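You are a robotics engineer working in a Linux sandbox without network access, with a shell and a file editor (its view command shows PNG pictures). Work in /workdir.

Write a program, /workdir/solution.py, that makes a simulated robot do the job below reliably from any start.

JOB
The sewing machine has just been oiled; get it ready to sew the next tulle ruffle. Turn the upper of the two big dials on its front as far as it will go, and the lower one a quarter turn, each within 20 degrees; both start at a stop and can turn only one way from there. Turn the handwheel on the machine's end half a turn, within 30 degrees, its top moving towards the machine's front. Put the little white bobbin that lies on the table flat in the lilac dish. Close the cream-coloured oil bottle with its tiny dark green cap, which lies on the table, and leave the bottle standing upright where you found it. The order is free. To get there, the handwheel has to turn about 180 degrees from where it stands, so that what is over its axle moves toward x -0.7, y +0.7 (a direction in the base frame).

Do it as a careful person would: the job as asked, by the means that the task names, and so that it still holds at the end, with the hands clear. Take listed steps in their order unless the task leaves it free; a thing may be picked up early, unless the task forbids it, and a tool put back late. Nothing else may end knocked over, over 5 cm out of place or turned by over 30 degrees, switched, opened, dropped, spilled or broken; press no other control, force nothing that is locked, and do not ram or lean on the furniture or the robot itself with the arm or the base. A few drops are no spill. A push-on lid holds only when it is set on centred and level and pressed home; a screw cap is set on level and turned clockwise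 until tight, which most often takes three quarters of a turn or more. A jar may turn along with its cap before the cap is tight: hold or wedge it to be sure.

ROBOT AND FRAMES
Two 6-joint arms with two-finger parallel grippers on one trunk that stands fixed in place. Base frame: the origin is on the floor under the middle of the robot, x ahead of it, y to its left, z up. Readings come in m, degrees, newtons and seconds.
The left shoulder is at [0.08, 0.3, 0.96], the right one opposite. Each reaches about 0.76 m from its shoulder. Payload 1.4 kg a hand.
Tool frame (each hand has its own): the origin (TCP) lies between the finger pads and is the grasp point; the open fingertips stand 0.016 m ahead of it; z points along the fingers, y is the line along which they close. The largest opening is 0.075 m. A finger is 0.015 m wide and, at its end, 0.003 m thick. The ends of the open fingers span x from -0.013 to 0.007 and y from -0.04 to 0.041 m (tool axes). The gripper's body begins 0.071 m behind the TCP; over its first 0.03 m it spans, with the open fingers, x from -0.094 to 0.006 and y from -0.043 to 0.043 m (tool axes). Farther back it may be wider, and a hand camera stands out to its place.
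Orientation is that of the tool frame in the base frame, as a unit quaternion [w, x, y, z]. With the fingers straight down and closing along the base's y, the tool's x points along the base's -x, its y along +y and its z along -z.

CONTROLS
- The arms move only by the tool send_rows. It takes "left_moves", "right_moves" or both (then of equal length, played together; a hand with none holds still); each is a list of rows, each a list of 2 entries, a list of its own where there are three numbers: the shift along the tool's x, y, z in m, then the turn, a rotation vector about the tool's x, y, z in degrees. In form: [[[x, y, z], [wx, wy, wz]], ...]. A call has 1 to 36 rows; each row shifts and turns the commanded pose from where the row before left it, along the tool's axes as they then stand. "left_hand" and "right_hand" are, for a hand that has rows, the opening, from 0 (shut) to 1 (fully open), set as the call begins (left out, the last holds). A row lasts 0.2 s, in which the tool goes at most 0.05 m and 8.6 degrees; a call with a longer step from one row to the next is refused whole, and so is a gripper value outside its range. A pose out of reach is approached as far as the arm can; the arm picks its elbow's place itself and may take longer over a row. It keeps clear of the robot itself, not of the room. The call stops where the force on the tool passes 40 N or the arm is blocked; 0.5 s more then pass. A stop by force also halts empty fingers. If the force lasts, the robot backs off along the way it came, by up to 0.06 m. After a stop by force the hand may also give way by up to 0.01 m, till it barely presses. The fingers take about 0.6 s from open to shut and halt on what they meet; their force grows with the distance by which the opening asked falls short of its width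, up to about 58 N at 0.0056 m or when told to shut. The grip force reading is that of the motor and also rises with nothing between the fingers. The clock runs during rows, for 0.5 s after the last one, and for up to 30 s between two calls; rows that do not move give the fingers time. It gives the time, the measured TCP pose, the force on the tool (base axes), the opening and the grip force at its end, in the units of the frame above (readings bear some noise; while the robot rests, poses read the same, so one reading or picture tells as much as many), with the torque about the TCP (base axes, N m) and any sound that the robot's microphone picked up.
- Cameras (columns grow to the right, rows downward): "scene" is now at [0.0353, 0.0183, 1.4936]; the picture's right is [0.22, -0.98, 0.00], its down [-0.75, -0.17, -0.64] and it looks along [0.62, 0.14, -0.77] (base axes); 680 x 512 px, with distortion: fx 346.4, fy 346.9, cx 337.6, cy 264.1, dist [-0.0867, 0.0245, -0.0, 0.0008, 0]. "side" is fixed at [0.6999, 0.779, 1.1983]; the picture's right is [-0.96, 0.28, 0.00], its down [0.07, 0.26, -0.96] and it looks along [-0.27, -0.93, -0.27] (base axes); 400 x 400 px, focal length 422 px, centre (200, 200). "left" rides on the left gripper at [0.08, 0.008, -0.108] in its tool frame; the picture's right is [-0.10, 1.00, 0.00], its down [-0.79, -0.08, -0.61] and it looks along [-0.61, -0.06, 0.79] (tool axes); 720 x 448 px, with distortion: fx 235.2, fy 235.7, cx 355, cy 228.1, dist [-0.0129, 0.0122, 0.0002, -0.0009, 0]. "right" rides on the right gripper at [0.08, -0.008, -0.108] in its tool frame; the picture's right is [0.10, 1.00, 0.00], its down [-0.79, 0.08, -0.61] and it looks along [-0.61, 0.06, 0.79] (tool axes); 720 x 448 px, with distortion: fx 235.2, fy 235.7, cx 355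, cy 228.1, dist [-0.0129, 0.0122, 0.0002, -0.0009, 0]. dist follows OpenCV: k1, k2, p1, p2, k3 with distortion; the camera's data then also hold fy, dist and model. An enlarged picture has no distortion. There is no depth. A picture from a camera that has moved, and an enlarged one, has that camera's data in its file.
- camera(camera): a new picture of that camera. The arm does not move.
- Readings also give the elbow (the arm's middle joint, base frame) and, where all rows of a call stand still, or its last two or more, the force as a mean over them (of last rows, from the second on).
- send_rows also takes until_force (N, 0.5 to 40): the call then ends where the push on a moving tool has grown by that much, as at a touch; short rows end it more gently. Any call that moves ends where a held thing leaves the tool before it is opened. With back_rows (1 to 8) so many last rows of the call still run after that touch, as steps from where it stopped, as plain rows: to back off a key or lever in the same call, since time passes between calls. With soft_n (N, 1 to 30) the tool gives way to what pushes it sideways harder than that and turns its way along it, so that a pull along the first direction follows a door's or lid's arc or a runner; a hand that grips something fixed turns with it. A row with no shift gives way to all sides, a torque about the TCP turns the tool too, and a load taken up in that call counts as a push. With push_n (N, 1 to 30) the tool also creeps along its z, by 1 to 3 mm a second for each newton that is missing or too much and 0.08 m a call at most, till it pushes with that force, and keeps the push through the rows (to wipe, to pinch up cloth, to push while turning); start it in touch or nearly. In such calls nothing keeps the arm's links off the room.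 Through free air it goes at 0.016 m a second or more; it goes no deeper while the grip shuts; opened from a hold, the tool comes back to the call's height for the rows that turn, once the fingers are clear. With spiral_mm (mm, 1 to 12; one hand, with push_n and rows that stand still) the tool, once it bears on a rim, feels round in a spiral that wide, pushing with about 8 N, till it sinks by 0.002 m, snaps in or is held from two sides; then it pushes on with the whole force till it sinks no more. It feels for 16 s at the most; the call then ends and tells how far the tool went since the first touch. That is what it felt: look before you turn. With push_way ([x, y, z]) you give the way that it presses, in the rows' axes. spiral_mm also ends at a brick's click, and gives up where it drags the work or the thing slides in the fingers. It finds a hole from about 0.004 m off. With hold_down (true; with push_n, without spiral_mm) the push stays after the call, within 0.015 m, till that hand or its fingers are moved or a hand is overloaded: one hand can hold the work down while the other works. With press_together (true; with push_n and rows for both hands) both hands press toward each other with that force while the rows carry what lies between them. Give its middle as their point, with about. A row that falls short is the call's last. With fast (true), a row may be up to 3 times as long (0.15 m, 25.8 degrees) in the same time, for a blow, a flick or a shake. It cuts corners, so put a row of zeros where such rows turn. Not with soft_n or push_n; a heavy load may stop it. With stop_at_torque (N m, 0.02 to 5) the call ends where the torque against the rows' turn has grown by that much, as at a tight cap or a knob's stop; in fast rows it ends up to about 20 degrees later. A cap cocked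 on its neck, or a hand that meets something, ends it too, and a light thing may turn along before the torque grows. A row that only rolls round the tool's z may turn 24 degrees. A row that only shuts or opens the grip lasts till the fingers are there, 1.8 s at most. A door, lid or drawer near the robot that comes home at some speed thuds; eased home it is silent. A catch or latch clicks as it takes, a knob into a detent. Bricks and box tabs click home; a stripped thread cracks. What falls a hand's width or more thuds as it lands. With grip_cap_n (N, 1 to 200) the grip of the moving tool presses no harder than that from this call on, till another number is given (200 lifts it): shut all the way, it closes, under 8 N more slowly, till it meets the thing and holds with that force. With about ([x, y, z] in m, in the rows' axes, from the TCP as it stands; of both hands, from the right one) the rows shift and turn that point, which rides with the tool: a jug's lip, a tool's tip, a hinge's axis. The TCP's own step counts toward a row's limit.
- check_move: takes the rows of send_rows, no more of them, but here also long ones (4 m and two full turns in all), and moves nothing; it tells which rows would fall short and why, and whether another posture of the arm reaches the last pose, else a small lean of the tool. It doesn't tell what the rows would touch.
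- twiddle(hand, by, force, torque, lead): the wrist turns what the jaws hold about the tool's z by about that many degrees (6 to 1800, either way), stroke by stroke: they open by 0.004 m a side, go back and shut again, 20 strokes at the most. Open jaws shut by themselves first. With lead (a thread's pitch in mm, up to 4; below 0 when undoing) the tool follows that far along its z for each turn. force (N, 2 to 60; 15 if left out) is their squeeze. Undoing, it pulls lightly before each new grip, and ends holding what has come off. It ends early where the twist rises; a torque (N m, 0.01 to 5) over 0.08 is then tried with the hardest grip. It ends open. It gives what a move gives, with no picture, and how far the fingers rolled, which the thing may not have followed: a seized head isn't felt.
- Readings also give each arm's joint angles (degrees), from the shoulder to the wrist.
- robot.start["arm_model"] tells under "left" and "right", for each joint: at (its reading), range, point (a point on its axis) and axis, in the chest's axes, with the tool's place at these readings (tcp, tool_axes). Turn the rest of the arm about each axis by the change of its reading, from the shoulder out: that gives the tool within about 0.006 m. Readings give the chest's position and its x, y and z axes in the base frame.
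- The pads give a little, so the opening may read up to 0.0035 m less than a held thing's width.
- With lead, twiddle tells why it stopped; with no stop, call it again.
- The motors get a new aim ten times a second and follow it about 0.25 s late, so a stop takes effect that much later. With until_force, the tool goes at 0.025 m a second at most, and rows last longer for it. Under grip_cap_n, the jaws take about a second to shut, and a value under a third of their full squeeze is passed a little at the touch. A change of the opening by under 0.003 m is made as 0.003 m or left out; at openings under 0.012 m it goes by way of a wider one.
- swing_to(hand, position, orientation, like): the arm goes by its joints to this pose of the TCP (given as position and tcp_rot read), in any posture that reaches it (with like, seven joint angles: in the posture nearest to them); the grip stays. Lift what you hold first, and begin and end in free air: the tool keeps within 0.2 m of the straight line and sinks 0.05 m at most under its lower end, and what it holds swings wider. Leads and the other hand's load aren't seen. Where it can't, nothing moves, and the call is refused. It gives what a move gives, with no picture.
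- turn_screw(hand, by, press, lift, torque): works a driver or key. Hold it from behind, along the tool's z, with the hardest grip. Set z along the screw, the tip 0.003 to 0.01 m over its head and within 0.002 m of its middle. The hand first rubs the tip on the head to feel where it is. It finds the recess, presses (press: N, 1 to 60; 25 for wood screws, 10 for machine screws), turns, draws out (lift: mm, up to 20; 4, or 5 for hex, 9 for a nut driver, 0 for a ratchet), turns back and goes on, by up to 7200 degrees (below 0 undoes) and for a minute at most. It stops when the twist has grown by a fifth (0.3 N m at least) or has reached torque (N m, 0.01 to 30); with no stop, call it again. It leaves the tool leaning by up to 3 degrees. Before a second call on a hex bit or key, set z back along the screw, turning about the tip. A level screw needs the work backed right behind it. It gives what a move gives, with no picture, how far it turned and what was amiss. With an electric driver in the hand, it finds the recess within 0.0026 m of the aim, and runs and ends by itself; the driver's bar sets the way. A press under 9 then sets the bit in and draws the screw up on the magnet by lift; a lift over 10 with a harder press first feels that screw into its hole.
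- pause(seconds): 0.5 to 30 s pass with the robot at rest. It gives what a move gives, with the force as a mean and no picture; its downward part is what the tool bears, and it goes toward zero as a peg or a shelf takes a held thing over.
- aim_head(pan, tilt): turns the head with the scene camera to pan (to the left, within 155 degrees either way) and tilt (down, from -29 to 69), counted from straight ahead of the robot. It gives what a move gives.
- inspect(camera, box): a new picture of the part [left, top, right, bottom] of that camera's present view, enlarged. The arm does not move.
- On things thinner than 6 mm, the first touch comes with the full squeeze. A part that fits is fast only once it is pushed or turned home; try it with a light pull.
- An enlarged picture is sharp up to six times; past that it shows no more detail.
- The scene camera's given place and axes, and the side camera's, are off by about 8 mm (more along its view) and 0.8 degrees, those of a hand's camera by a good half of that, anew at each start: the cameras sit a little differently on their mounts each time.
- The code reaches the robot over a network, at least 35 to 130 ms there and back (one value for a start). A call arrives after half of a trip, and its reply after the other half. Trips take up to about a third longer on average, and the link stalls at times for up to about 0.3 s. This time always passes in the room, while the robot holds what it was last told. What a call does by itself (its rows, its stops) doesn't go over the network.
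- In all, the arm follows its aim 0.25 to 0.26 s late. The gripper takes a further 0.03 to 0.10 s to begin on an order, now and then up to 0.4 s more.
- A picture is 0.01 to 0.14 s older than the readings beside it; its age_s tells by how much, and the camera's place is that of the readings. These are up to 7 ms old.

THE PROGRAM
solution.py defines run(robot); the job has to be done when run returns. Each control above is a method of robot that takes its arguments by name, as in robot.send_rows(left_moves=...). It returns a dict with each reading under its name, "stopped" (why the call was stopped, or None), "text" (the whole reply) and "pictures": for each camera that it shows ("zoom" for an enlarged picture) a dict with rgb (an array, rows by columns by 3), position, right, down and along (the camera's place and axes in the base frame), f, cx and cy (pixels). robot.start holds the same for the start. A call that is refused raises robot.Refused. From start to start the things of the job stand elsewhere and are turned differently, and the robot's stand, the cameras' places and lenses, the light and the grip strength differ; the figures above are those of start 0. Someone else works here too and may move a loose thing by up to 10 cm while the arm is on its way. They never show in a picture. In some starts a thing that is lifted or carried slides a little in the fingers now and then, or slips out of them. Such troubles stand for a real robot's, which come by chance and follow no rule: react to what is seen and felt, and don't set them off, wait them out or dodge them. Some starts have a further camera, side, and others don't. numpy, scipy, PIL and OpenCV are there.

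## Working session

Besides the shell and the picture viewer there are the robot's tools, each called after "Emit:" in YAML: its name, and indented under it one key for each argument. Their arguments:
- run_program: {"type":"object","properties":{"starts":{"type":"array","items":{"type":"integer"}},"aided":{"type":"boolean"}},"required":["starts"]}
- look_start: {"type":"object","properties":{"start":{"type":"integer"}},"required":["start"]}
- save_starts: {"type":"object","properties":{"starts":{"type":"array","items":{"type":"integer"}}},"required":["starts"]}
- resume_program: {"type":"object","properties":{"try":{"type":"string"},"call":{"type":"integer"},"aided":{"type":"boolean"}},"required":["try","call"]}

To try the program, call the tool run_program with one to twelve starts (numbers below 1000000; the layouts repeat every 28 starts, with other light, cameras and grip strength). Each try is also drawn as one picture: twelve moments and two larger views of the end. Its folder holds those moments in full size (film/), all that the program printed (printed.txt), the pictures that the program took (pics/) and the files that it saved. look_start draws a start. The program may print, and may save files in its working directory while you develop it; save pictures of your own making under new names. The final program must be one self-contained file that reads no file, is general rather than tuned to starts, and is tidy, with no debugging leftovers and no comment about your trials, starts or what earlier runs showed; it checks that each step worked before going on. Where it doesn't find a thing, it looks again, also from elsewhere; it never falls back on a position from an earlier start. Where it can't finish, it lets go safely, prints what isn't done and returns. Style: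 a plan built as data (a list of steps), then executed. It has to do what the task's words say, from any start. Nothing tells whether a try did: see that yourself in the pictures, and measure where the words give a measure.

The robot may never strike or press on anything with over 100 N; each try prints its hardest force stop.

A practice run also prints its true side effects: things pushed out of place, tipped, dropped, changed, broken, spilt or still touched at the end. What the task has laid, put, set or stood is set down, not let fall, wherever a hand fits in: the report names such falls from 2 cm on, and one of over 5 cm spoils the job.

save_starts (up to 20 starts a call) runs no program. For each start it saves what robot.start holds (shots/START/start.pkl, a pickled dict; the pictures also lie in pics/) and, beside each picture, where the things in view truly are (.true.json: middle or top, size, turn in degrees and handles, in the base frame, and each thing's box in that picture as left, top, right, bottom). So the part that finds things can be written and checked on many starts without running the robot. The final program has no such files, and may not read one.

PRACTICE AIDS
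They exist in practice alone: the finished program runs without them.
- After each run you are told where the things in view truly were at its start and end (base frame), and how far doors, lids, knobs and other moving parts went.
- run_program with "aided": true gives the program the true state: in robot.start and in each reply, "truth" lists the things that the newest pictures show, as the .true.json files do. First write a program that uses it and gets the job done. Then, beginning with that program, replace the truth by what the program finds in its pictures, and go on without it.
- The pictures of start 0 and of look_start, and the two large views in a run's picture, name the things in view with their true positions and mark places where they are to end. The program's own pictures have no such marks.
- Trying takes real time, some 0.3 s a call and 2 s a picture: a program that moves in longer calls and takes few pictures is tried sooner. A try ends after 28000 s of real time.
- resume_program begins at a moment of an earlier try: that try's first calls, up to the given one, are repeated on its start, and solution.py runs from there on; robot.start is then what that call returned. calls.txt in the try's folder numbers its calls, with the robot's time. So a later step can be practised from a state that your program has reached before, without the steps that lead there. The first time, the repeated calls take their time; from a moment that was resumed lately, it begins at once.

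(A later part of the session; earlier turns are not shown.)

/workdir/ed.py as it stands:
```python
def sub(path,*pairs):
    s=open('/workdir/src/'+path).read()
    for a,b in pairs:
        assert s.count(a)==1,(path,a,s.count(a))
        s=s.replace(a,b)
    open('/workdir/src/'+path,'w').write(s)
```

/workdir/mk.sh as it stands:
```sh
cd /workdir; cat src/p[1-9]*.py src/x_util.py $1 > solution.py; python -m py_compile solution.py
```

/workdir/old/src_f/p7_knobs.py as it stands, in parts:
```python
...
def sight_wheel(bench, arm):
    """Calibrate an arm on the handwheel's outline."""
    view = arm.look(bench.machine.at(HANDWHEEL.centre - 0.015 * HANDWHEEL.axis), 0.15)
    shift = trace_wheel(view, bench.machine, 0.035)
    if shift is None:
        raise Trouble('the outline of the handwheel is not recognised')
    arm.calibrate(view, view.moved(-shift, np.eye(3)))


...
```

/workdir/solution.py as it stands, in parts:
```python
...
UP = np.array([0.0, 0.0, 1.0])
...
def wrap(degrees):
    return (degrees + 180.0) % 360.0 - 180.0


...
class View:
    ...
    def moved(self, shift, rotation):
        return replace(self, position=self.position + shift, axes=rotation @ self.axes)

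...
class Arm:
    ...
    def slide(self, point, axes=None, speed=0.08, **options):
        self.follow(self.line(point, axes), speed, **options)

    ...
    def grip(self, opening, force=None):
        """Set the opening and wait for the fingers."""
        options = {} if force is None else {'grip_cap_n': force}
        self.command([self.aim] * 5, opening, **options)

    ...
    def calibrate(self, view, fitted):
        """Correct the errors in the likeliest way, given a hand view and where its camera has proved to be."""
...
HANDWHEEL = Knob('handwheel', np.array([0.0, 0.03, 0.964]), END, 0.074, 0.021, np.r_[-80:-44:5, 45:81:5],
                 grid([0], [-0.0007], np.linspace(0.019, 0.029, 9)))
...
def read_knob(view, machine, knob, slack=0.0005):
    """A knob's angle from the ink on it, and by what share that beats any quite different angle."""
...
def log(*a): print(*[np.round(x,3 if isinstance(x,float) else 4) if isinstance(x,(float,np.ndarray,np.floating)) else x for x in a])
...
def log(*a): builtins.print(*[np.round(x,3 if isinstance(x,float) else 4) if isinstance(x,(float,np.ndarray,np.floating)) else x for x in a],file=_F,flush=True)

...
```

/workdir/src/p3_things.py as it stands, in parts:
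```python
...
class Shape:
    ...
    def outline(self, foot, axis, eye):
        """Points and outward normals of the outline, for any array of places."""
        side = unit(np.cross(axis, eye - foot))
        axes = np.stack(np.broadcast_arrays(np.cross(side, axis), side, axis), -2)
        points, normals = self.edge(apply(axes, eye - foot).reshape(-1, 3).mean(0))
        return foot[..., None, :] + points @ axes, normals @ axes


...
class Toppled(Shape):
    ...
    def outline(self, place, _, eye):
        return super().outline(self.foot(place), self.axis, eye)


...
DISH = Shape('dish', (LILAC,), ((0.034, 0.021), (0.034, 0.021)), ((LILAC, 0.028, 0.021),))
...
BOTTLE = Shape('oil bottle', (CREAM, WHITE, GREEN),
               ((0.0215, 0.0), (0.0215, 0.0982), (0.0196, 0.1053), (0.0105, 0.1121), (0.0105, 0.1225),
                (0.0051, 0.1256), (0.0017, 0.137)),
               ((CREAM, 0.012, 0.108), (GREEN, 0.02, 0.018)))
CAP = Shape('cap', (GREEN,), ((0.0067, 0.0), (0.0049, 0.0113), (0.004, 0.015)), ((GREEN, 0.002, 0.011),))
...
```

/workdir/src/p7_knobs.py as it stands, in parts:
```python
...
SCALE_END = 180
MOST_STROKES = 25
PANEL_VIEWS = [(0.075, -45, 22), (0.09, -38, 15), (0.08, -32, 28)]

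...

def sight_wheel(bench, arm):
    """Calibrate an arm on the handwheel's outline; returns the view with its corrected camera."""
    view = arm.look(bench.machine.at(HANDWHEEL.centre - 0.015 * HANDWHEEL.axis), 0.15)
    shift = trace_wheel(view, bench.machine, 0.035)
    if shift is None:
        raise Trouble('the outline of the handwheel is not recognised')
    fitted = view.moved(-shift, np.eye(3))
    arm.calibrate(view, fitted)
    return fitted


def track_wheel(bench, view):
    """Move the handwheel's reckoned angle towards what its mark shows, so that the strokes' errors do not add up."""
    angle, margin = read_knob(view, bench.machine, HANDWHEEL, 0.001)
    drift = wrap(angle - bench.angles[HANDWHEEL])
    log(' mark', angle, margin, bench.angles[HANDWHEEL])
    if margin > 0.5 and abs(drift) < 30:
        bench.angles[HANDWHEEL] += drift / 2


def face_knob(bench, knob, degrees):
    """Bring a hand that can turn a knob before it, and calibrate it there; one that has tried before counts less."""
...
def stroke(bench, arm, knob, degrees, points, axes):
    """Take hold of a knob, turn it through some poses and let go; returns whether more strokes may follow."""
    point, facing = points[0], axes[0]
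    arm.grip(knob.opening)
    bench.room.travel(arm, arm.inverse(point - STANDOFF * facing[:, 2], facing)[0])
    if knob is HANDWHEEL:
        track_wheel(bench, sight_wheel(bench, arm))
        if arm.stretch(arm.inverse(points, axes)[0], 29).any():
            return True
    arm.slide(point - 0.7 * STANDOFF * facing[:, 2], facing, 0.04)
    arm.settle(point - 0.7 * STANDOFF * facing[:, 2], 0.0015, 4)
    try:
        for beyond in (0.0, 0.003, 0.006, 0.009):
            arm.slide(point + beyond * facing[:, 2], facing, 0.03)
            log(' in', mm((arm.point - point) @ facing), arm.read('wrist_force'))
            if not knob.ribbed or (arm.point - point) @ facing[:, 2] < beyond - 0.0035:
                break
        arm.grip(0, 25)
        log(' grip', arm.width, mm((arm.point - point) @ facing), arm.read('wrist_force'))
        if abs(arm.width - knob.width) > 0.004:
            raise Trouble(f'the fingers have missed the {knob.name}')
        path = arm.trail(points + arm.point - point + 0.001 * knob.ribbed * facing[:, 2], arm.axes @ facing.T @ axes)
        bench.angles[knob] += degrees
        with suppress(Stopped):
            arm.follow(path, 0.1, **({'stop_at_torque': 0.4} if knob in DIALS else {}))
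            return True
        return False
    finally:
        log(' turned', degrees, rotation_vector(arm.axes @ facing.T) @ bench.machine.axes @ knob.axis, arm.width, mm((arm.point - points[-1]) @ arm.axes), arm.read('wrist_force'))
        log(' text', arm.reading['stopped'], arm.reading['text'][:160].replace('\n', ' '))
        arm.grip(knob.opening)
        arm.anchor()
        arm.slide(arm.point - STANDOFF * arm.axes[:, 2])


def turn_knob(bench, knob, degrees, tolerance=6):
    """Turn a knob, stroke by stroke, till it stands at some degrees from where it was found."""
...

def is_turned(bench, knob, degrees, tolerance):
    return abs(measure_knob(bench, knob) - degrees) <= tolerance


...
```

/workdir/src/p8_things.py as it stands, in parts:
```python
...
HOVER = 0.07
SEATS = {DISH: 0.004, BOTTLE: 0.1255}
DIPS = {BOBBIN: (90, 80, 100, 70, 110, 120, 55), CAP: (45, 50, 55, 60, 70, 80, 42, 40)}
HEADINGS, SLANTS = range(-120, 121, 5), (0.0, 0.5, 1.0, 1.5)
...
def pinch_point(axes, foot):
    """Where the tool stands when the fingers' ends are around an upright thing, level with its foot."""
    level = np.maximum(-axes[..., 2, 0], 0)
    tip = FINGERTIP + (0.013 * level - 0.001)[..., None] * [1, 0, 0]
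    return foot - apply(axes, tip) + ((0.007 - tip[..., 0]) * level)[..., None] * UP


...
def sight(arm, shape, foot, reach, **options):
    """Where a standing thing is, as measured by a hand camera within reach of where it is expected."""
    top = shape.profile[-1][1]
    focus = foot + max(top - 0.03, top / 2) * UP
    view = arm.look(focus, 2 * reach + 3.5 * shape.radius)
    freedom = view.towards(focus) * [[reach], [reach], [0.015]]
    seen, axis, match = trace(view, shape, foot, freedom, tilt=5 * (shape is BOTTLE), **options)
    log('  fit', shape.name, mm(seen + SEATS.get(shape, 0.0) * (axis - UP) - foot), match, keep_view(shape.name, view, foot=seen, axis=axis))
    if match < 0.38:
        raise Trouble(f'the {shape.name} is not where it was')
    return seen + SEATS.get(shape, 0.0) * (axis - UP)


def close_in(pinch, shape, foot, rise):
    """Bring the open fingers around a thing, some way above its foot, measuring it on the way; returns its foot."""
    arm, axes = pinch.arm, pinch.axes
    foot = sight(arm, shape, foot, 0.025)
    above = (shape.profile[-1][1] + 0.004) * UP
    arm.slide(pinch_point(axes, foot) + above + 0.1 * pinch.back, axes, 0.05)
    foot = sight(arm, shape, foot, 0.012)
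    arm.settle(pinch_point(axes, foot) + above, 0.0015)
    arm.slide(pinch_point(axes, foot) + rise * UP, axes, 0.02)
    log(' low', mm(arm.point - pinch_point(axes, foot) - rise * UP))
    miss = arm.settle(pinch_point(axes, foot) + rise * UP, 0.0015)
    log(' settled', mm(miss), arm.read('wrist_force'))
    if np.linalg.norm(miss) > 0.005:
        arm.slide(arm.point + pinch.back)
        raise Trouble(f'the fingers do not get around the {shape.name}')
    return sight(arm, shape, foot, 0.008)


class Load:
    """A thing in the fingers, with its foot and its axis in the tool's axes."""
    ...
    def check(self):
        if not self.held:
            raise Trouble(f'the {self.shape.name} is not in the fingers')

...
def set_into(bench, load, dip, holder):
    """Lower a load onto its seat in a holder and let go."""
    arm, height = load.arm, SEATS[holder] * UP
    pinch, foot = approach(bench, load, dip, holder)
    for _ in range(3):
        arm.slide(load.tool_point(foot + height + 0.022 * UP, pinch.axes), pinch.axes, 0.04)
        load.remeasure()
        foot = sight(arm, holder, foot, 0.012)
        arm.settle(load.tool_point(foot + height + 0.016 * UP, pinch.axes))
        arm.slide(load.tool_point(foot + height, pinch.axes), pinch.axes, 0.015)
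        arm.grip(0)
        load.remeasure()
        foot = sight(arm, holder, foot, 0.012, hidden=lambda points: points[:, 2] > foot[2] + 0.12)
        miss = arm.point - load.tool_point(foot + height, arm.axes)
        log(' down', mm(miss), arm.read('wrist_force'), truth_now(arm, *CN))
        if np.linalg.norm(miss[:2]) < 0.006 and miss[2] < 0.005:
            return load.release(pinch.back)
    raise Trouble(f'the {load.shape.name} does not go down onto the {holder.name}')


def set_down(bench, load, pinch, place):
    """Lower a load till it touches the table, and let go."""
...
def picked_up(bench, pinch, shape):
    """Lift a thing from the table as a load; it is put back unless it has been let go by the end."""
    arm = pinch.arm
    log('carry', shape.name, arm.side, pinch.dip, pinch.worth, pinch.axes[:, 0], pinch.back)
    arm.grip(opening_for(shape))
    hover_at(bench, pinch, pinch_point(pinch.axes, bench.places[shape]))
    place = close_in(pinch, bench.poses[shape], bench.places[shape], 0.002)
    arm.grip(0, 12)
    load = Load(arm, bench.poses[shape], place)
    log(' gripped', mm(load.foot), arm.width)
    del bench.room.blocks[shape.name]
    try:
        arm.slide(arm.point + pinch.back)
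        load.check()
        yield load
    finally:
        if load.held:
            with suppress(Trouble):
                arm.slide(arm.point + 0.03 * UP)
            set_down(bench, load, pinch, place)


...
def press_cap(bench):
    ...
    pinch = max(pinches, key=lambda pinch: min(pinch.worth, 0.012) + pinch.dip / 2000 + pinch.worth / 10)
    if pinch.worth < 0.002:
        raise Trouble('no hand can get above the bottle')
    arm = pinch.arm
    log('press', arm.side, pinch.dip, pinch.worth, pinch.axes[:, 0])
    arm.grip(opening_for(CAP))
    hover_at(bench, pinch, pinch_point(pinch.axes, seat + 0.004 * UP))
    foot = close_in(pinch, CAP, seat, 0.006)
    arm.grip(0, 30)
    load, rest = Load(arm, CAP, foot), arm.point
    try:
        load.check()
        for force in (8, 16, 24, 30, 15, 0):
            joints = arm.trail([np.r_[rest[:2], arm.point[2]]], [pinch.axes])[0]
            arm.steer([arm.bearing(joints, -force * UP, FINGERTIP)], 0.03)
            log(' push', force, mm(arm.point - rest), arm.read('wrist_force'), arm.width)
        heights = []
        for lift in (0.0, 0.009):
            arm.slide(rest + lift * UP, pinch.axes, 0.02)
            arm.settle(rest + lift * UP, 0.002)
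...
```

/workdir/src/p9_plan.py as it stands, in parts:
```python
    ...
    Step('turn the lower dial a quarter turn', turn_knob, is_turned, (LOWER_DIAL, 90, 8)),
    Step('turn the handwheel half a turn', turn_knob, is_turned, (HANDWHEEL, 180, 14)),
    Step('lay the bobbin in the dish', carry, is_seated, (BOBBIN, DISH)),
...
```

```bash
cd /workdir && ls runs/055_start9 | grep -v pkl; ls runs/055_start9/film runs/055_start9/pics | tail -40; cat runs/055_start9/printed.txt | tail -5; grep -n "inspect\|send_rows" runs/055_start9/calls.txt | sed -n '480,520p' | head -5; cat sv.py mm.py
```

```text
calls.txt
film
film.png
log.txt
pics
printed.txt
solution.py
583_zoom.json
583_zoom.png
584_zoom.json
584_zoom.png
585_zoom.json
585_zoom.png
586_zoom.json
586_zoom.png
587_zoom.json
587_zoom.png
588_zoom.json
588_zoom.png
589_zoom.json
589_zoom.png
591_zoom.json
591_zoom.png
594_left.json
594_left.png
595_zoom.json
595_zoom.png
598_left.json
598_left.png
599_zoom.json
599_zoom.png
602_left.json
602_left.png
603_zoom.json
603_zoom.png
606_left.json
606_left.png
607_zoom.json
607_zoom.png
613_right.json
613_right.png
614_zoom.json
614_zoom.png
617_right.json
617_right.png
618_zoom.json
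618_zoom.png
513:513 642.9 s inspect
514:514 646.5 s send_rows
515:515 646.6 s inspect
516:516 648.2 s send_rows
517:517 649.4 s send_rows
import sys
exec(open('/workdir/off.py').read())
SH={s.name.replace(' ','_'):s for s in(CAP,BOBBIN,DISH,BOTTLE)};SH['wheel']=WHEEL_RIM
def K(run,k):
    f=sorted(glob.glob(f'/workdir/runs/{run}*/{k}*.pkl'))[0];n,d=list(pickle.load(open(f,'rb')).items())[0];return n,View(**d['view']),d
if __name__=='__main__':
  ims=[]
  for a in sys.argv[3:]:
    r,ks=a.split(':')
    for k in ks.split(','):
        n,v,d=K(r,k.zfill(2));S=SH.get(n[3:]);im=v.rgb.copy();f=d.get('foot',d.get('seen'))
        if S and f is not None:
            for u in v.project(S.outline(f,d['axis'],v.position)[0]): cv2.circle(im,(int(u[0]+.5),int(u[1]+.5)),2,(255,0,0),-1)
        if v.axes[2,1]>0: im=im[::-1,::-1].copy()
        z=float(sys.argv[2])/max(im.shape);im=cv2.resize(im,None,fx=z,fy=z,interpolation=cv2.INTER_AREA);cv2.putText(im,n,(3,12),0,.4,(255,255,0));ims.append(im)
  mont(ims,'/tmp/m.png',int(sys.argv[1]),1)
import sys,glob,cv2,numpy as np
run,cols,size=sys.argv[1],int(sys.argv[2]),int(sys.argv[3])
ims=[]
for k in sys.argv[4:]:
    f=glob.glob(f'/workdir/runs/{run}/pics/{int(k):03d}_*.png')[0]
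    im=cv2.imread(f);z=size/max(im.shape[:2]);im=cv2.resize(im,None,fx=z,fy=z,interpolation=cv2.INTER_AREA)
    c=np.zeros((size*3//4+8,size,3),np.uint8);h=min(im.shape[0],c.shape[0]);o=(im.shape[0]-h)//2;c[:h,:im.shape[1]]=im[o:o+h]
    cv2.putText(c,f.split('/')[-1],(3,12),0,.45,(0,255,255));ims.append(c)
while len(ims)%cols: ims.append(ims[0]*0)
cv2.imwrite('/tmp/m.png',np.vstack([np.hstack(ims[i:i+cols]) for i in range(0,len(ims),cols)]))
```

```bash
cd /workdir && ls runs/055_start9/pics/*.png | sed 's/.*\///' | tr '\n' ' ' | tail -c 900; echo; python mm.py 055_start9 3 420 594 598 602 2>&1
```

```text
 470_zoom.png 471_zoom.png 474_zoom.png 476_zoom.png 478_zoom.png 480_zoom.png 481_zoom.png 483_zoom.png 485_zoom.png 487_zoom.png 489_zoom.png 490_zoom.png 492_zoom.png 494_zoom.png 500_zoom.png 501_zoom.png 505_zoom.png 507_zoom.png 513_zoom.png 515_zoom.png 516_zoom.png 518_zoom.png 520_zoom.png 523_zoom.png 526_zoom.png 527_zoom.png 529_zoom.png 531_zoom.png 533_zoom.png 535_zoom.png 536_zoom.png 538_zoom.png 540_zoom.png 542_zoom.png 546_zoom.png 547_zoom.png 549_zoom.png 555_zoom.png 556_zoom.png 560_zoom.png 562_zoom.png 568_zoom.png 571_zoom.png 572_zoom.png 578_zoom.png 579_zoom.png 580_zoom.png 581_zoom.png 582_zoom.png 583_zoom.png 584_zoom.png 585_zoom.png 586_zoom.png 587_zoom.png 588_zoom.png 589_zoom.png 591_zoom.png 594_left.png 595_zoom.png 598_left.png 599_zoom.png 602_left.png 603_zoom.png 606_left.png 607_zoom.png 613_right.png 614_zoom.png 617_right.png 618_zoom.png 
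```

View /tmp/m.png

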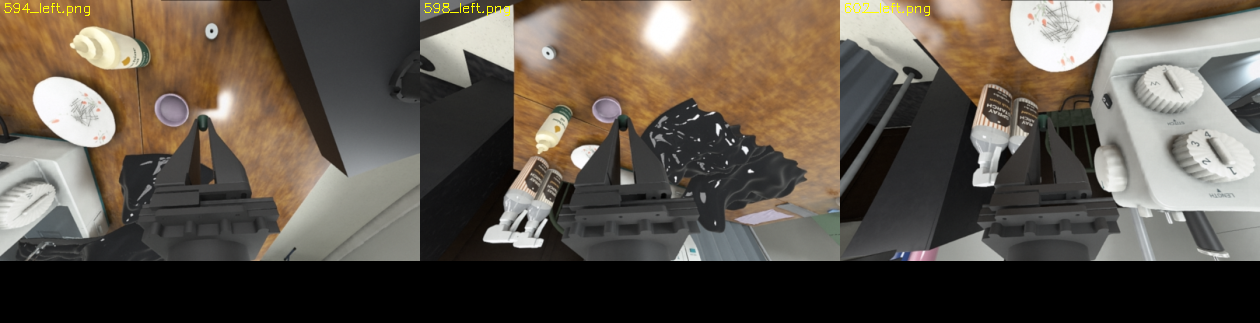

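```bash
cd /workdir && cat exp6.py; grep -n "^CAP\|^BOBBIN\|^BOTTLE\|^DISH" -A3 src/p3_things.py | head -40; cat ed.py; grep -h "down\|held" runs/05[0-2]*/log.txt | head -20 | cut -c1-200
```

```text
def oil(arm, p):
    r = arm.robot.inspect(camera=arm.side, box=arm.expected_view().box_around(p, .08))
    T = {x['name']: x for x in r.get('truth', []) if 'top' not in x}
    c, o = T.get('oil bottle cap'), T.get('machine oil bottle')
    if not c or not o: return None
    return mm(np.array(c['centre']) - np.array(o['centre']) - [0, 0, .066]), c['tilt'], o['tilt']

def run(robot):
    b = Bench(robot)
    clear_view(b); survey(b); b.look_around(); b.park()
    rng = np.random.default_rng(int(abs(robot.start['left_position'][0]) * 1e4)); n = 0
    for trial in range(5):
        try:
            b.park(); b.look_around(); b.find(BOTTLE); find_upright(b, CAP); pinch = plan_carry(b, CAP, BOTTLE)
            with picked_up(b, pinch, CAP) as load: set_into(b, load, pinch.dip, BOTTLE)
            arm = pinch.arm; axes = arm.axes; foot = load.arm.point + axes @ load.foot - .05 * UP
            while n < 36:
                n += 1
                foot = sight(arm, CAP, foot, .012)
                arm.slide(pinch_point(axes, foot) + .002 * UP, axes, .02); arm.settle(pinch_point(axes, foot) + .002 * UP, .0015, 3)
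                foot = sight(arm, CAP, foot, .008)
                arm.grip(0, 12); load = Load(arm, CAP, foot); load.check()
                a = rng.uniform(0, 7); off = rng.uniform(.001, .003) * np.array([np.cos(a), np.sin(a), 0]); gap = [-0.001, .003][n % 2]
                arm.slide(load.tool_point(foot + .016 * UP, axes), axes, .03); arm.settle(load.tool_point(foot + off + .016 * UP, axes), .001, 4)
                arm.slide(load.tool_point(foot + off + gap * UP, axes), axes, .015); arm.grip(0)
                miss = arm.point - load.tool_point(foot, arm.axes); before = oil(arm, foot); p = arm.point
                if miss[2] > .008:
                    log('CYCLE high', mm(gap), mm(miss), before); arm.slide(load.tool_point(foot + .016 * UP, axes), axes, .03); arm.settle(load.tool_point(foot + .016 * UP, axes), .001, 4)
                    arm.slide(load.tool_point(foot + .003 * UP, axes), axes, .015); arm.grip(opening_for(CAP) - .004); continue
                arm.grip(opening_for(CAP) - .004); after = oil(arm, foot)
                log('CYCLE', mm(gap), mm(miss), before, '->', after, 'sank', mm(arm.point - p)[2])
                if after is None or after[0][2] < -20:
                    arm.slide(arm.point + .05 * UP); raise Trouble('popped')
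            arm.slide(arm.point + .05 * UP); return
        except Trouble as t:
            log('TROUBLE', t)
            with suppress(Trouble): arm.grip(opening_for(CAP)); arm.slide(arm.point + .04 * UP)
99:BOBBIN = Shape('bobbin', (WHITE,), ((0.0101, 0.0), (0.0101, 0.0118)), ((DARK, 0.0005, 0.0118), (WHITE, 0.007, 0.0118)))
100:DISH = Shape('dish', (LILAC,), ((0.034, 0.021), (0.034, 0.021)), ((LILAC, 0.028, 0.021),))
101-SAUCER = Shape('saucer', (WHITE,), ((0.073, 0.027), (0.073, 0.027)), ((WHITE, 0.05, 0.027),))
102:BOTTLE = Shape('oil bottle', (CREAM, WHITE, GREEN),
103-               ((0.0215, 0.0), (0.0215, 0.0982), (0.0196, 0.1053), (0.0105, 0.1121), (0.0105, 0.1225),
104-                (0.0051, 0.1256), (0.0017, 0.137)),
105-               ((CREAM, 0.012, 0.108), (GREEN, 0.02, 0.018)))
106:CAP = Shape('cap', (GREEN,), ((0.0067, 0.0), (0.0049, 0.0113), (0.004, 0.015)), ((GREEN, 0.002, 0.011),))
107-
108-
109-def contrast(view, shape, feet):
def sub(path,*pairs):
    s=open('/workdir/src/'+path).read()
    for a,b in pairs:
        assert s.count(a)==1,(path,a,s.count(a))
        s=s.replace(a,b)
    open('/workdir/src/'+path,'w').write(s)
```

```bash
cd /workdir && for f in $(ls runs/0[34]*/log.txt runs/05[0-2]*/log.txt 2>/dev/null); do grep -h "^carry\|^ down" $f | awk -v f=$f '/^carry/{s=$2" "$3" "$4} /^ down/{print f, s, $0}' | cut -c1-110; done | tail -50
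```

```text
runs/032_start111/log.txt bobbin left 120  down [-0.3  0.2  7.9] [-1.  -0.7  5. ] 
runs/032_start111/log.txt bobbin left 120  down [-0.6  0.2  8.1] [-1.8  1.2  5.4] 
runs/032_start111/log.txt bobbin left 120  down [-0.8  0.6  8.2] [-2.3  1.2  6.2] 
runs/032_start111/log.txt bobbin left 120  down [-0.9  0.2  7.5] [-1.9  0.6  4.9] 
runs/032_start111/log.txt bobbin left 120  down [-1.3  0.9  8.2] [-1.8 -0.5  4.8] 
runs/032_start111/log.txt bobbin left 120  down [ 0.4 -0.7  7.8] [-1.8  0.4  5.5] 
runs/032_start111/log.txt bobbin left 120  down [ 0.8  0.4 12.1] [-0.7 -0.3  5.4] 
runs/032_start111/log.txt bobbin left 120  down [-0.7  1.  11.1] [-0.8  0.7  5.3] 
runs/032_start111/log.txt cap left 55  down [0.5 1.1 3.2] [0.  0.9 2.4] 
runs/032_start111/log.txt bobbin left 120  down [0.5 0.1 9.7] [-1.8 -0.3  6.3] 
runs/032_start111/log.txt bobbin left 120  down [0.3 0.  9.5] [-1.5  0.9  5.9] 
runs/032_start111/log.txt bobbin left 120  down [-0.8  0.2  7.6] [-1.7  0.1  6.8] 
runs/032_start126/log.txt bobbin left 90  down [-2.   0.3  1.2] [-0.2  0.4  1.9] 
runs/032_start126/log.txt cap left 55  down [ 0.7 -0.7  1.3] [0.7 0.2 2.2] 
runs/033_start100/log.txt bobbin left 90  down [-0.7  1.2  3.2] [-1.   0.3  1.3] 
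runs/033_start100/log.txt cap right 45  down [2.6 2.7 0.2] [0.8 0.4 2.4] 
runs/033_start101/log.txt bobbin left 100  down [-0.6  0.5  1.9] [-0.2  0.   2.2] 
runs/033_start101/log.txt cap left 45  down [ 0.6 -0.8  0.9] [ 0.  -0.2  1.9] 
runs/033_start139/log.txt bobbin left 120  down [-2.7  2.   2.1] [-0.9 -0.4  0.8] 
runs/033_start139/log.txt cap left 50  down [0.8 0.1 1. ] [0.1 0.3 2. ] 
runs/033_start99/log.txt bobbin left 90  down [-1.8  0.3  1. ] [-0.9 -0.6  2. ] 
runs/033_start99/log.txt cap left 55  down [ 0.8 -0.4  0.2] [0.6 0.4 3. ] 
runs/035_start160/log.txt bobbin left 90  down [0.7 1.4 3.6] [-0.7 -0.5  1.8] 
runs/036_start150/log.txt bobbin left 90  down [-1.8 -0.7  4.5] [-1.  -0.1  2.6] 
runs/036_start150/log.txt cap right 42  down [-0.7  0.1  0.7] [1.  1.4 1.7] 
runs/036_start160/log.txt bobbin left 90  down [-0.6  1.2  3.5] [ 0.9 -1.4  1.1] 
runs/036_start160/log.txt cap right 42  down [-1.5 -1.4  0.3] [-0.7 -1.5  2.6] 
runs/036_start163/log.txt bobbin left 90  down [-0.5  0.5  1.7] [-0.4 -0.3  0.8] 
runs/036_start163/log.txt cap right 45  down [-0.4 -0.4  0.1] [-0.7  0.3  2.3] 
runs/036_start164/log.txt bobbin left 90  down [0.5 0.9 1.8] [ 0.  -0.6  0.7] 
runs/036_start164/log.txt cap right 42  down [0.9 1.2 0.6] [-0.8 -0.4  3.1] 
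runs/037_start162/log.txt bobbin left 90  down [-0.6  1.1  1.9] [-1.6  0.2  1.3] 
runs/037_start162/log.txt cap left 55  down [ 3.8 -3.2  0.2] [ 0.9 -0.4  1. ] 
runs/037_start164/log.txt bobbin left 90  down [-0.4  0.2  1.1] [-1.5  0.5  1.2] 
runs/037_start164/log.txt cap right 42  down [3.  2.7 0.2] [0.3 0.4 2.1] 
runs/037_start165/log.txt bobbin left 90  down [0.3 0.3 2.5] [-0.6 -0.5  1.7] 
runs/037_start165/log.txt cap right 42  down [ 0.8 -0.4  2.4] [-0.2  1.   2.6] 
runs/037_start166/log.txt bobbin right 100  down [-1.2 -1.   2.3] [-0.4 -0.9  2.5] 
runs/037_start166/log.txt cap left 60  down [ 2.3 -0.4  2.7] [ 0.2 -0.1  2.9] 
runs/042_start420104/log.txt bobbin left 90  down [0.2 0.9 1.2] [-3.   1.9  1.6] [([0.665, -0.085, 0.757], -13
runs/042_start420104/log.txt cap right 42  down [1.1 0.6 0.4] [ 0.5 -1.   3. ] [([0.401, 0.001, 0.884], -85.0,
runs/044_start14/log.txt cap left 45  down [ 2.6 -2.1  0.3] [-1.1  0.4  3.3] [([0.391, 0.06, 0.884], -102.0, 2
runs/045_start20/log.txt cap left 45  down [ 1.6 -1.8  0.3] [1.9 0.  1.8] [([0.401, 0.001, 0.884], -21.0, 2), 
runs/046_start2/log.txt bobbin left 90  down [-0.4  0.9  2.6] [0.3 0.2 1.4] [([0.665, -0.085, 0.757], -135.0, 
runs/046_start24/log.txt bobbin left 90  down [0.4 0.4 2.1] [-0.8  0.   2.1] [([0.665, -0.085, 0.757], -135.0,
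runs/047_start24/log.txt bobbin left 90  down [-0.  -0.4  1.5] [-0.6  0.8  1.4] [([0.665, -0.085, 0.757], -135
runs/049_start471208/log.txt bobbin left 90  down [-0.2  0.7  1.4] [-0.4 -0.8  1.7] 
runs/049_start471208/log.txt cap right 42  down [0.2 0.2 0.9] [-0.9  0.7  3.6] 
runs/049_start612040/log.txt bobbin left 80  down [1.  0.6 2.1] [-4.3  1.1  1.1] 
runs/049_start612040/log.txt cap right 42  down [1.1 1.5 2.8] [-0.7  0.2  2.1] 
```

```bash
cd /workdir && grep -h "CYCLE" runs/054*/log.txt runs/053*/log.txt | cut -c1-170 | head -50
```

```text
CYCLE 3.0 [-0.8 -1.7  3.1] (array([-2., -2.,  4.]), 1, 0) -> (array([-1.,  0.,  0.]), 0, 0) sank -1.7
CYCLE -1.0 [-1.7  0.2 -0.1] (array([ 1.,  0., -1.]), 0, 0) -> (array([0., 0., 0.]), 0, 0) sank -0.3
CYCLE 3.0 [-0.1  0.7 -0.7] (array([0., 0., 0.]), 2, 0) -> (array([-1.,  0.,  0.]), 0, 0) sank 0.1
CYCLE -1.0 [-1.   0.3 -0.6] (array([-1.,  0., -1.]), 1, 1) -> (array([0., 0., 0.]), 0, 0) sank -1.0
CYCLE 3.0 [-1.4 -1.1  4.8] (array([-3.,  0.,  5.]), 1, 0) -> (array([ 0., -1.,  0.]), 0, 0) sank -1.2
CYCLE -1.0 [-0.9  2.3 -0.5] (array([ 1.,  1., -1.]), 0, 0) -> (array([0., 0., 0.]), 0, 0) sank -0.6
CYCLE 3.0 [-2.2 -1.5  3.6] (array([-2., -1.,  4.]), 1, 0) -> (array([1., 0., 0.]), 0, 0) sank -0.4
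CYCLE -1.0 [-1.5 -1.3 -0.4] (array([1., 1., 0.]), 1, 1) -> (array([0., 0., 0.]), 0, 0) sank -0.1
CYCLE 3.0 [0.4 0.2 1.3] (array([ 0., -1.,  1.]), 1, 0) -> (array([0., 1., 0.]), 0, 0) sank -0.2
CYCLE -1.0 [1.7 1.6 0.2] (array([ 0.,  0., -1.]), 0, 0) -> (array([0., 0., 0.]), 0, 0) sank -1.6
CYCLE 3.0 [ 1.1 -0.8  1. ] (array([0., 0., 3.]), 2, 0) -> (array([0., 0., 0.]), 0, 0) sank -0.5
CYCLE -1.0 [ 1.8  0.1 -0.8] (array([-1.,  0., -1.]), 1, 0) -> (array([0., 0., 0.]), 0, 0) sank -0.0
CYCLE 3.0 [-2.5 -0.   3.5] (array([-2.,  0.,  3.]), 1, 0) -> (array([0., 0., 0.]), 0, 0) sank -0.9
CYCLE -1.0 [-1.3 -3.1 -0.1] (array([ 1.,  0., -1.]), 1, 0) -> (array([0., 0., 0.]), 0, 0) sank -1.5
CYCLE 3.0 [0.9 0.  3. ] (array([0., 2., 3.]), 1, 0) -> (array([1., 0., 0.]), 0, 0) sank -0.2
CYCLE -1.0 [-0.6 -1.7  0.3] (array([ 1.,  1., -1.]), 2, 1) -> (array([0., 0., 0.]), 0, 0) sank -0.7
CYCLE 3.0 [-0.1 -0.7  3.2] (array([-1.,  1.,  4.]), 1, 0) -> (array([-1.,  1.,  0.]), 0, 0) sank -0.1
CYCLE -1.0 [ 0.5 -1.4 -0.4] (array([ 0.,  0., -1.]), 1, 0) -> (array([0., 0., 0.]), 0, 0) sank -0.0
CYCLE 3.0 [-1.3 -0.6  4.3] (array([-2.,  1.,  4.]), 1, 0) -> (array([0., 0., 0.]), 0, 0) sank -2.0
CYCLE -1.0 [-1.7 -0.1  0.3] (array([-1.,  1.,  0.]), 1, 0) -> (array([0., 0., 0.]), 0, 0) sank -1.6
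CYCLE 3.0 [-1.9 -0.9  3.4] (array([-3.,  1.,  3.]), 2, 0) -> (array([0., 0., 0.]), 0, 0) sank -2.3
CYCLE 3.0 [-2.   2.7  2.9] (array([-1.,  0.,  3.]), 2, 0) -> (array([0., 0., 0.]), 0, 0) sank -0.3
CYCLE -1.0 [3.8 2.4 0.3] (array([0., 0., 0.]), 3, 0) -> (array([0., 0., 0.]), 0, 0) sank -0.2
CYCLE 3.0 [ 1.  -2.3  3.2] (array([ 1., -2.,  3.]), 0, 0) -> (array([0., 0., 0.]), 0, 0) sank -0.9
CYCLE -1.0 [-1.8 -0.6 -0.3] (array([ 0.,  1., -1.]), 1, 0) -> (array([0., 0., 0.]), 0, 0) sank -1.3
CYCLE 3.0 [ 1.3 -1.6  2.7] (array([1., 0., 4.]), 2, 0) -> (array([1., 0., 0.]), 0, 0) sank -0.4
CYCLE -1.0 [ 0.4  2.3 -0.5] (array([0., 0., 0.]), 2, 0) -> (array([0., 0., 0.]), 0, 0) sank -0.6
CYCLE 3.0 [-1.1 -0.1  2.8] (array([-1.,  1.,  4.]), 0, 0) -> (array([-1.,  0.,  0.]), 0, 0) sank -0.9
CYCLE -1.0 [2.1 1.3 0.4] (array([0., 0., 0.]), 3, 0) -> (array([0., 0., 0.]), 0, 0) sank -0.4
CYCLE 3.0 [-1.2 -0.6  3.1] (array([-1., -1.,  4.]), 0, 0) -> (array([0., 1., 0.]), 0, 0) sank -2.8
CYCLE -1.0 [-0.2 -0.8 -0.2] (array([ 0.,  0., -1.]), 0, 0) -> (array([ 0., -1.,  0.]), 0, 0) sank -0.2
CYCLE 3.0 [ 1.3 -0.6  2.6] (array([ 1., -1.,  3.]), 0, 0) -> (array([0., 0., 0.]), 0, 0) sank -0.1
CYCLE -1.0 [0.6 3.9 0.6] (array([-1.,  0.,  0.]), 2, 0) -> (array([-1.,  0.,  0.]), 0, 0) sank -0.5
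CYCLE high 3.0 [4.8 5.5 9.6] (array([ 5.,  6., 11.]), 1, 0)
CYCLE -1.0 [ 1.2 -0.5  0. ] (array([ 0.,  1., -1.]), 1, 1) -> (array([0., 0., 0.]), 0, 0) sank -0.5
CYCLE high 3.0 [7.6 2.6 9.5] (array([ 8.,  3., 10.]), 1, 0)
CYCLE -1.0 [ 2.5  0.2 -0.5] (array([ 0., -1.,  0.]), 1, 0) -> (array([ 0., -1.,  0.]), 0, 0) sank -1.5
CYCLE 3.0 [ 0.6 -1.5  2.2] (array([ 2., -2.,  2.]), 1, 0) -> (array([ 0., -1.,  0.]), 0, 0) sank -1.1
CYCLE -1.0 [ 2.6  0.8 -0.1] (array([-1., -1., -1.]), 2, 0) -> (array([0., 0., 0.]), 0, 0) sank -1.3
CYCLE 3.0 [2.4 0.1 3.5] (array([ 3., -1.,  3.]), 2, 0) -> (array([0., 0., 0.]), 0, 0) sank -1.1
CYCLE -1.0 [ 1.5 -1.6 -0.5] (array([0., 0., 0.]), 1, 0) -> (array([1., 0., 0.]), 0, 0) sank -0.5
CYCLE 3.0 [ 2.  -1.2  1.6] (array([1., 0., 0.]), 5, 0) -> (array([0., 0., 0.]), 0, 0) sank -0.8
CYCLE -1.0 [-0.2  0.2  0.5] (array([0., 2., 0.]), 4, 1) -> (array([0., 0., 0.]), 0, 0) sank -0.2
CYCLE high 3.0 [6.4 2.6 9.1] (array([ 7.,  0., 10.]), 2, 0)
CYCLE -1.0 [ 1.9 -3.5 -0.2] (array([ 1.,  1., -1.]), 0, 1) -> (array([-1.,  0.,  0.]), 0, 0) sank -0.1
CYCLE 3.0 [-0.4 -2.3  2.4] (array([ 0., -2.,  2.]), 1, 0) -> (array([0., 0., 0.]), 0, 0) sank -0.5
CYCLE -1.0 [-0.2 -2.  -0.6] (array([ 1.,  0., -1.]), 1, 0) -> (array([0., 0., 0.]), 0, 0) sank -1.4
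CYCLE 3.0 [0.  1.4 2.3] (array([0., 1., 3.]), 1, 0) -> (array([-1.,  0.,  0.]), 0, 0) sank -1.3
CYCLE -1.0 [-0.2  1.2 -0.3] (array([ 0.,  1., -1.]), 1, 0) -> (array([0., 0., 0.]), 0, 0) sank -0.9
CYCLE 3.0 [-0.5  1.1  3. ] (array([0., 0., 4.]), 1, 0) -> (array([0., 0., 0.]), 0, 0) sank -0.4
```

```bash
cd /workdir && cat > /tmp/e.py <<'EOF'
from ed import sub
sub('p8_things.py',
 ("SEATS = {DISH: 0.004, BOTTLE: 0.1255}\n",
  "SEATS = {DISH: 0.004, BOTTLE: 0.1255}\n"
  "# The cap is let go around the nozzle, just short of its seat: pressed on from the side, it can spring off.\n"
  "SHORT_OF_SEATS = {DISH: 0.0, BOTTLE: 0.0025}\n"),
 ("(0.013 * level - 0.001)", "(0.016 * level ** 2 - 0.001)"),
 ("    if match < 0.38:\n", "    if match < (0.3 if isinstance(shape, Toppled) else 0.38):\n"),
 ("    return sight(arm, shape, foot, 0.008)\n",
  "    closest = sight(arm, shape, foot, 0.008)\n"
  "    return closest if np.linalg.norm(closest - foot) < 0.008 else foot\n"),
 ("    arm, height = load.arm, SEATS[holder] * UP\n", "    arm, height = load.arm, (SEATS[holder] + SHORT_OF_SEATS[holder]) * UP\n"),
 ("""    arm.grip(0, 12)
    load = Load(arm, bench.poses[shape], place)
""", """    with suppress(Stopped):
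        arm.grip(0, 12)
    load = Load(arm, bench.poses[shape], place)
"""),
 ("""        if load.held:
            with suppress(Trouble):
                arm.slide(arm.point + 0.03 * UP)
            set_down(bench, load, pinch, place)
""", """        for rise in (0.03, 0.02, 0.0):
            with suppress(Trouble):
                load.check()
                arm.slide(arm.point + rise * UP)
                set_down(bench, load, pinch, place)
"""),
 ("""    arm.grip(0, 30)
    load, rest = Load(arm, CAP, foot), arm.point
    try:
""", """    with suppress(Stopped):
        arm.grip(0, 30)
    load, rest = Load(arm, CAP, foot), arm.point
    try:
"""),
)
sub('p7_knobs.py',
 ('''def track_wheel(bench, view):
    """Move the handwheel's reckoned angle towards what its mark shows, so that the strokes' errors do not add up."""
    angle, margin = read_knob(view, bench.machine, HANDWHEEL, 0.001)
    drift = wrap(angle - bench.angles[HANDWHEEL])
    log(' mark', angle, margin, bench.angles[HANDWHEEL])
    if margin > 0.5 and abs(drift) < 30:
        bench.angles[HANDWHEEL] += drift / 2


''', ''),
 ("        track_wheel(bench, sight_wheel(bench, arm))\n", "        sight_wheel(bench, arm)\n"),
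 ('''    """Calibrate an arm on the handwheel's outline; returns the view with its corrected camera."""''',
  '''    """Calibrate an arm on the handwheel's outline."""'''),
 ('''    fitted = view.moved(-shift, np.eye(3))
    arm.calibrate(view, fitted)
    return fitted
''', '''    arm.calibrate(view, view.moved(-shift, np.eye(3)))
'''),
 ('''def is_turned(bench, knob, degrees, tolerance):
''', '''def turn_in_parts(bench, knob, degrees, tolerance):
    """Turn a knob no farther than it can be reckoned; a rim rolls in the fingers, and so has to be measured again."""
    turn_knob(bench, knob, min(degrees, bench.angles[knob] - bench.first_angles[knob] + LONGEST_PART), tolerance)


def is_turned(bench, knob, degrees, tolerance):
'''),
 ("MOST_STROKES = 25\n", "LONGEST_PART = 130\nMOST_STROKES = 25\n"),
)
sub('p9_plan.py', ("'turn the handwheel half a turn', turn_knob,", "'turn the handwheel half a turn', turn_in_parts,"))
EOF
PYTHONPATH=. python /tmp/e.py && sh tidy.sh && python scan.py; awk 'length>120' solution.py; sed -n '/^class Toppled/,/^def /p' src/p3_things.py; sed -n '/^    def travel/,/^def \|^class /p' src/p5_room.py
```

```text
unused def run
undefined set()
class Toppled(Shape):
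    """A round thing on its side, its top towards a heading. Its place is on the table, under its middle."""
    heading: float

    @classmethod
    def all_ways(cls, shape):
        telltale = shape.colours[0], shape.radius / 3, shape.radius
        return [cls(shape.name, shape.colours, shape.profile, (telltale,), heading) for heading in range(0, 360, 10)]

    @property
    def axis(self):
        (radius, _), (upper_radius, height) = self.profile[:2]
        return turn(UP, self.heading) @ unit([height, 0, upper_radius - radius])

    def foot(self, place):
        return place + self.radius * UP - self.middle * self.axis * [1, 1, 0]

    def outline(self, place, _, eye):
        return super().outline(self.foot(place), self.axis, eye)


BOBBIN = Shape('bobbin', (WHITE,), ((0.0101, 0.0), (0.0101, 0.0118)), ((DARK, 0.0005, 0.0118), (WHITE, 0.007, 0.0118)))
DISH = Shape('dish', (LILAC,), ((0.034, 0.021), (0.034, 0.021)), ((LILAC, 0.028, 0.021),))
SAUCER = Shape('saucer', (WHITE,), ((0.073, 0.027), (0.073, 0.027)), ((WHITE, 0.05, 0.027),))
BOTTLE = Shape('oil bottle', (CREAM, WHITE, GREEN),
               ((0.0215, 0.0), (0.0215, 0.0982), (0.0196, 0.1053), (0.0105, 0.1121), (0.0105, 0.1225),
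                (0.0051, 0.1256), (0.0017, 0.137)),
               ((CREAM, 0.012, 0.108), (GREEN, 0.02, 0.018)))
CAP = Shape('cap', (GREEN,), ((0.0067, 0.0), (0.0049, 0.0113), (0.004, 0.015)), ((GREEN, 0.002, 0.011),))


def contrast(view, shape, feet):
    def travel(self, arm, goal, speed=0.2):
        arm.anchor()
        for joints in self.route(arm, goal):
            arm.follow(joints, speed)
```

```bash
cd /workdir && cp solution.py old/final_g.py && rm -rf old/src_g && cp -r src old/src_g && sh mk.sh /dev/null
```

```text
(no output)
```

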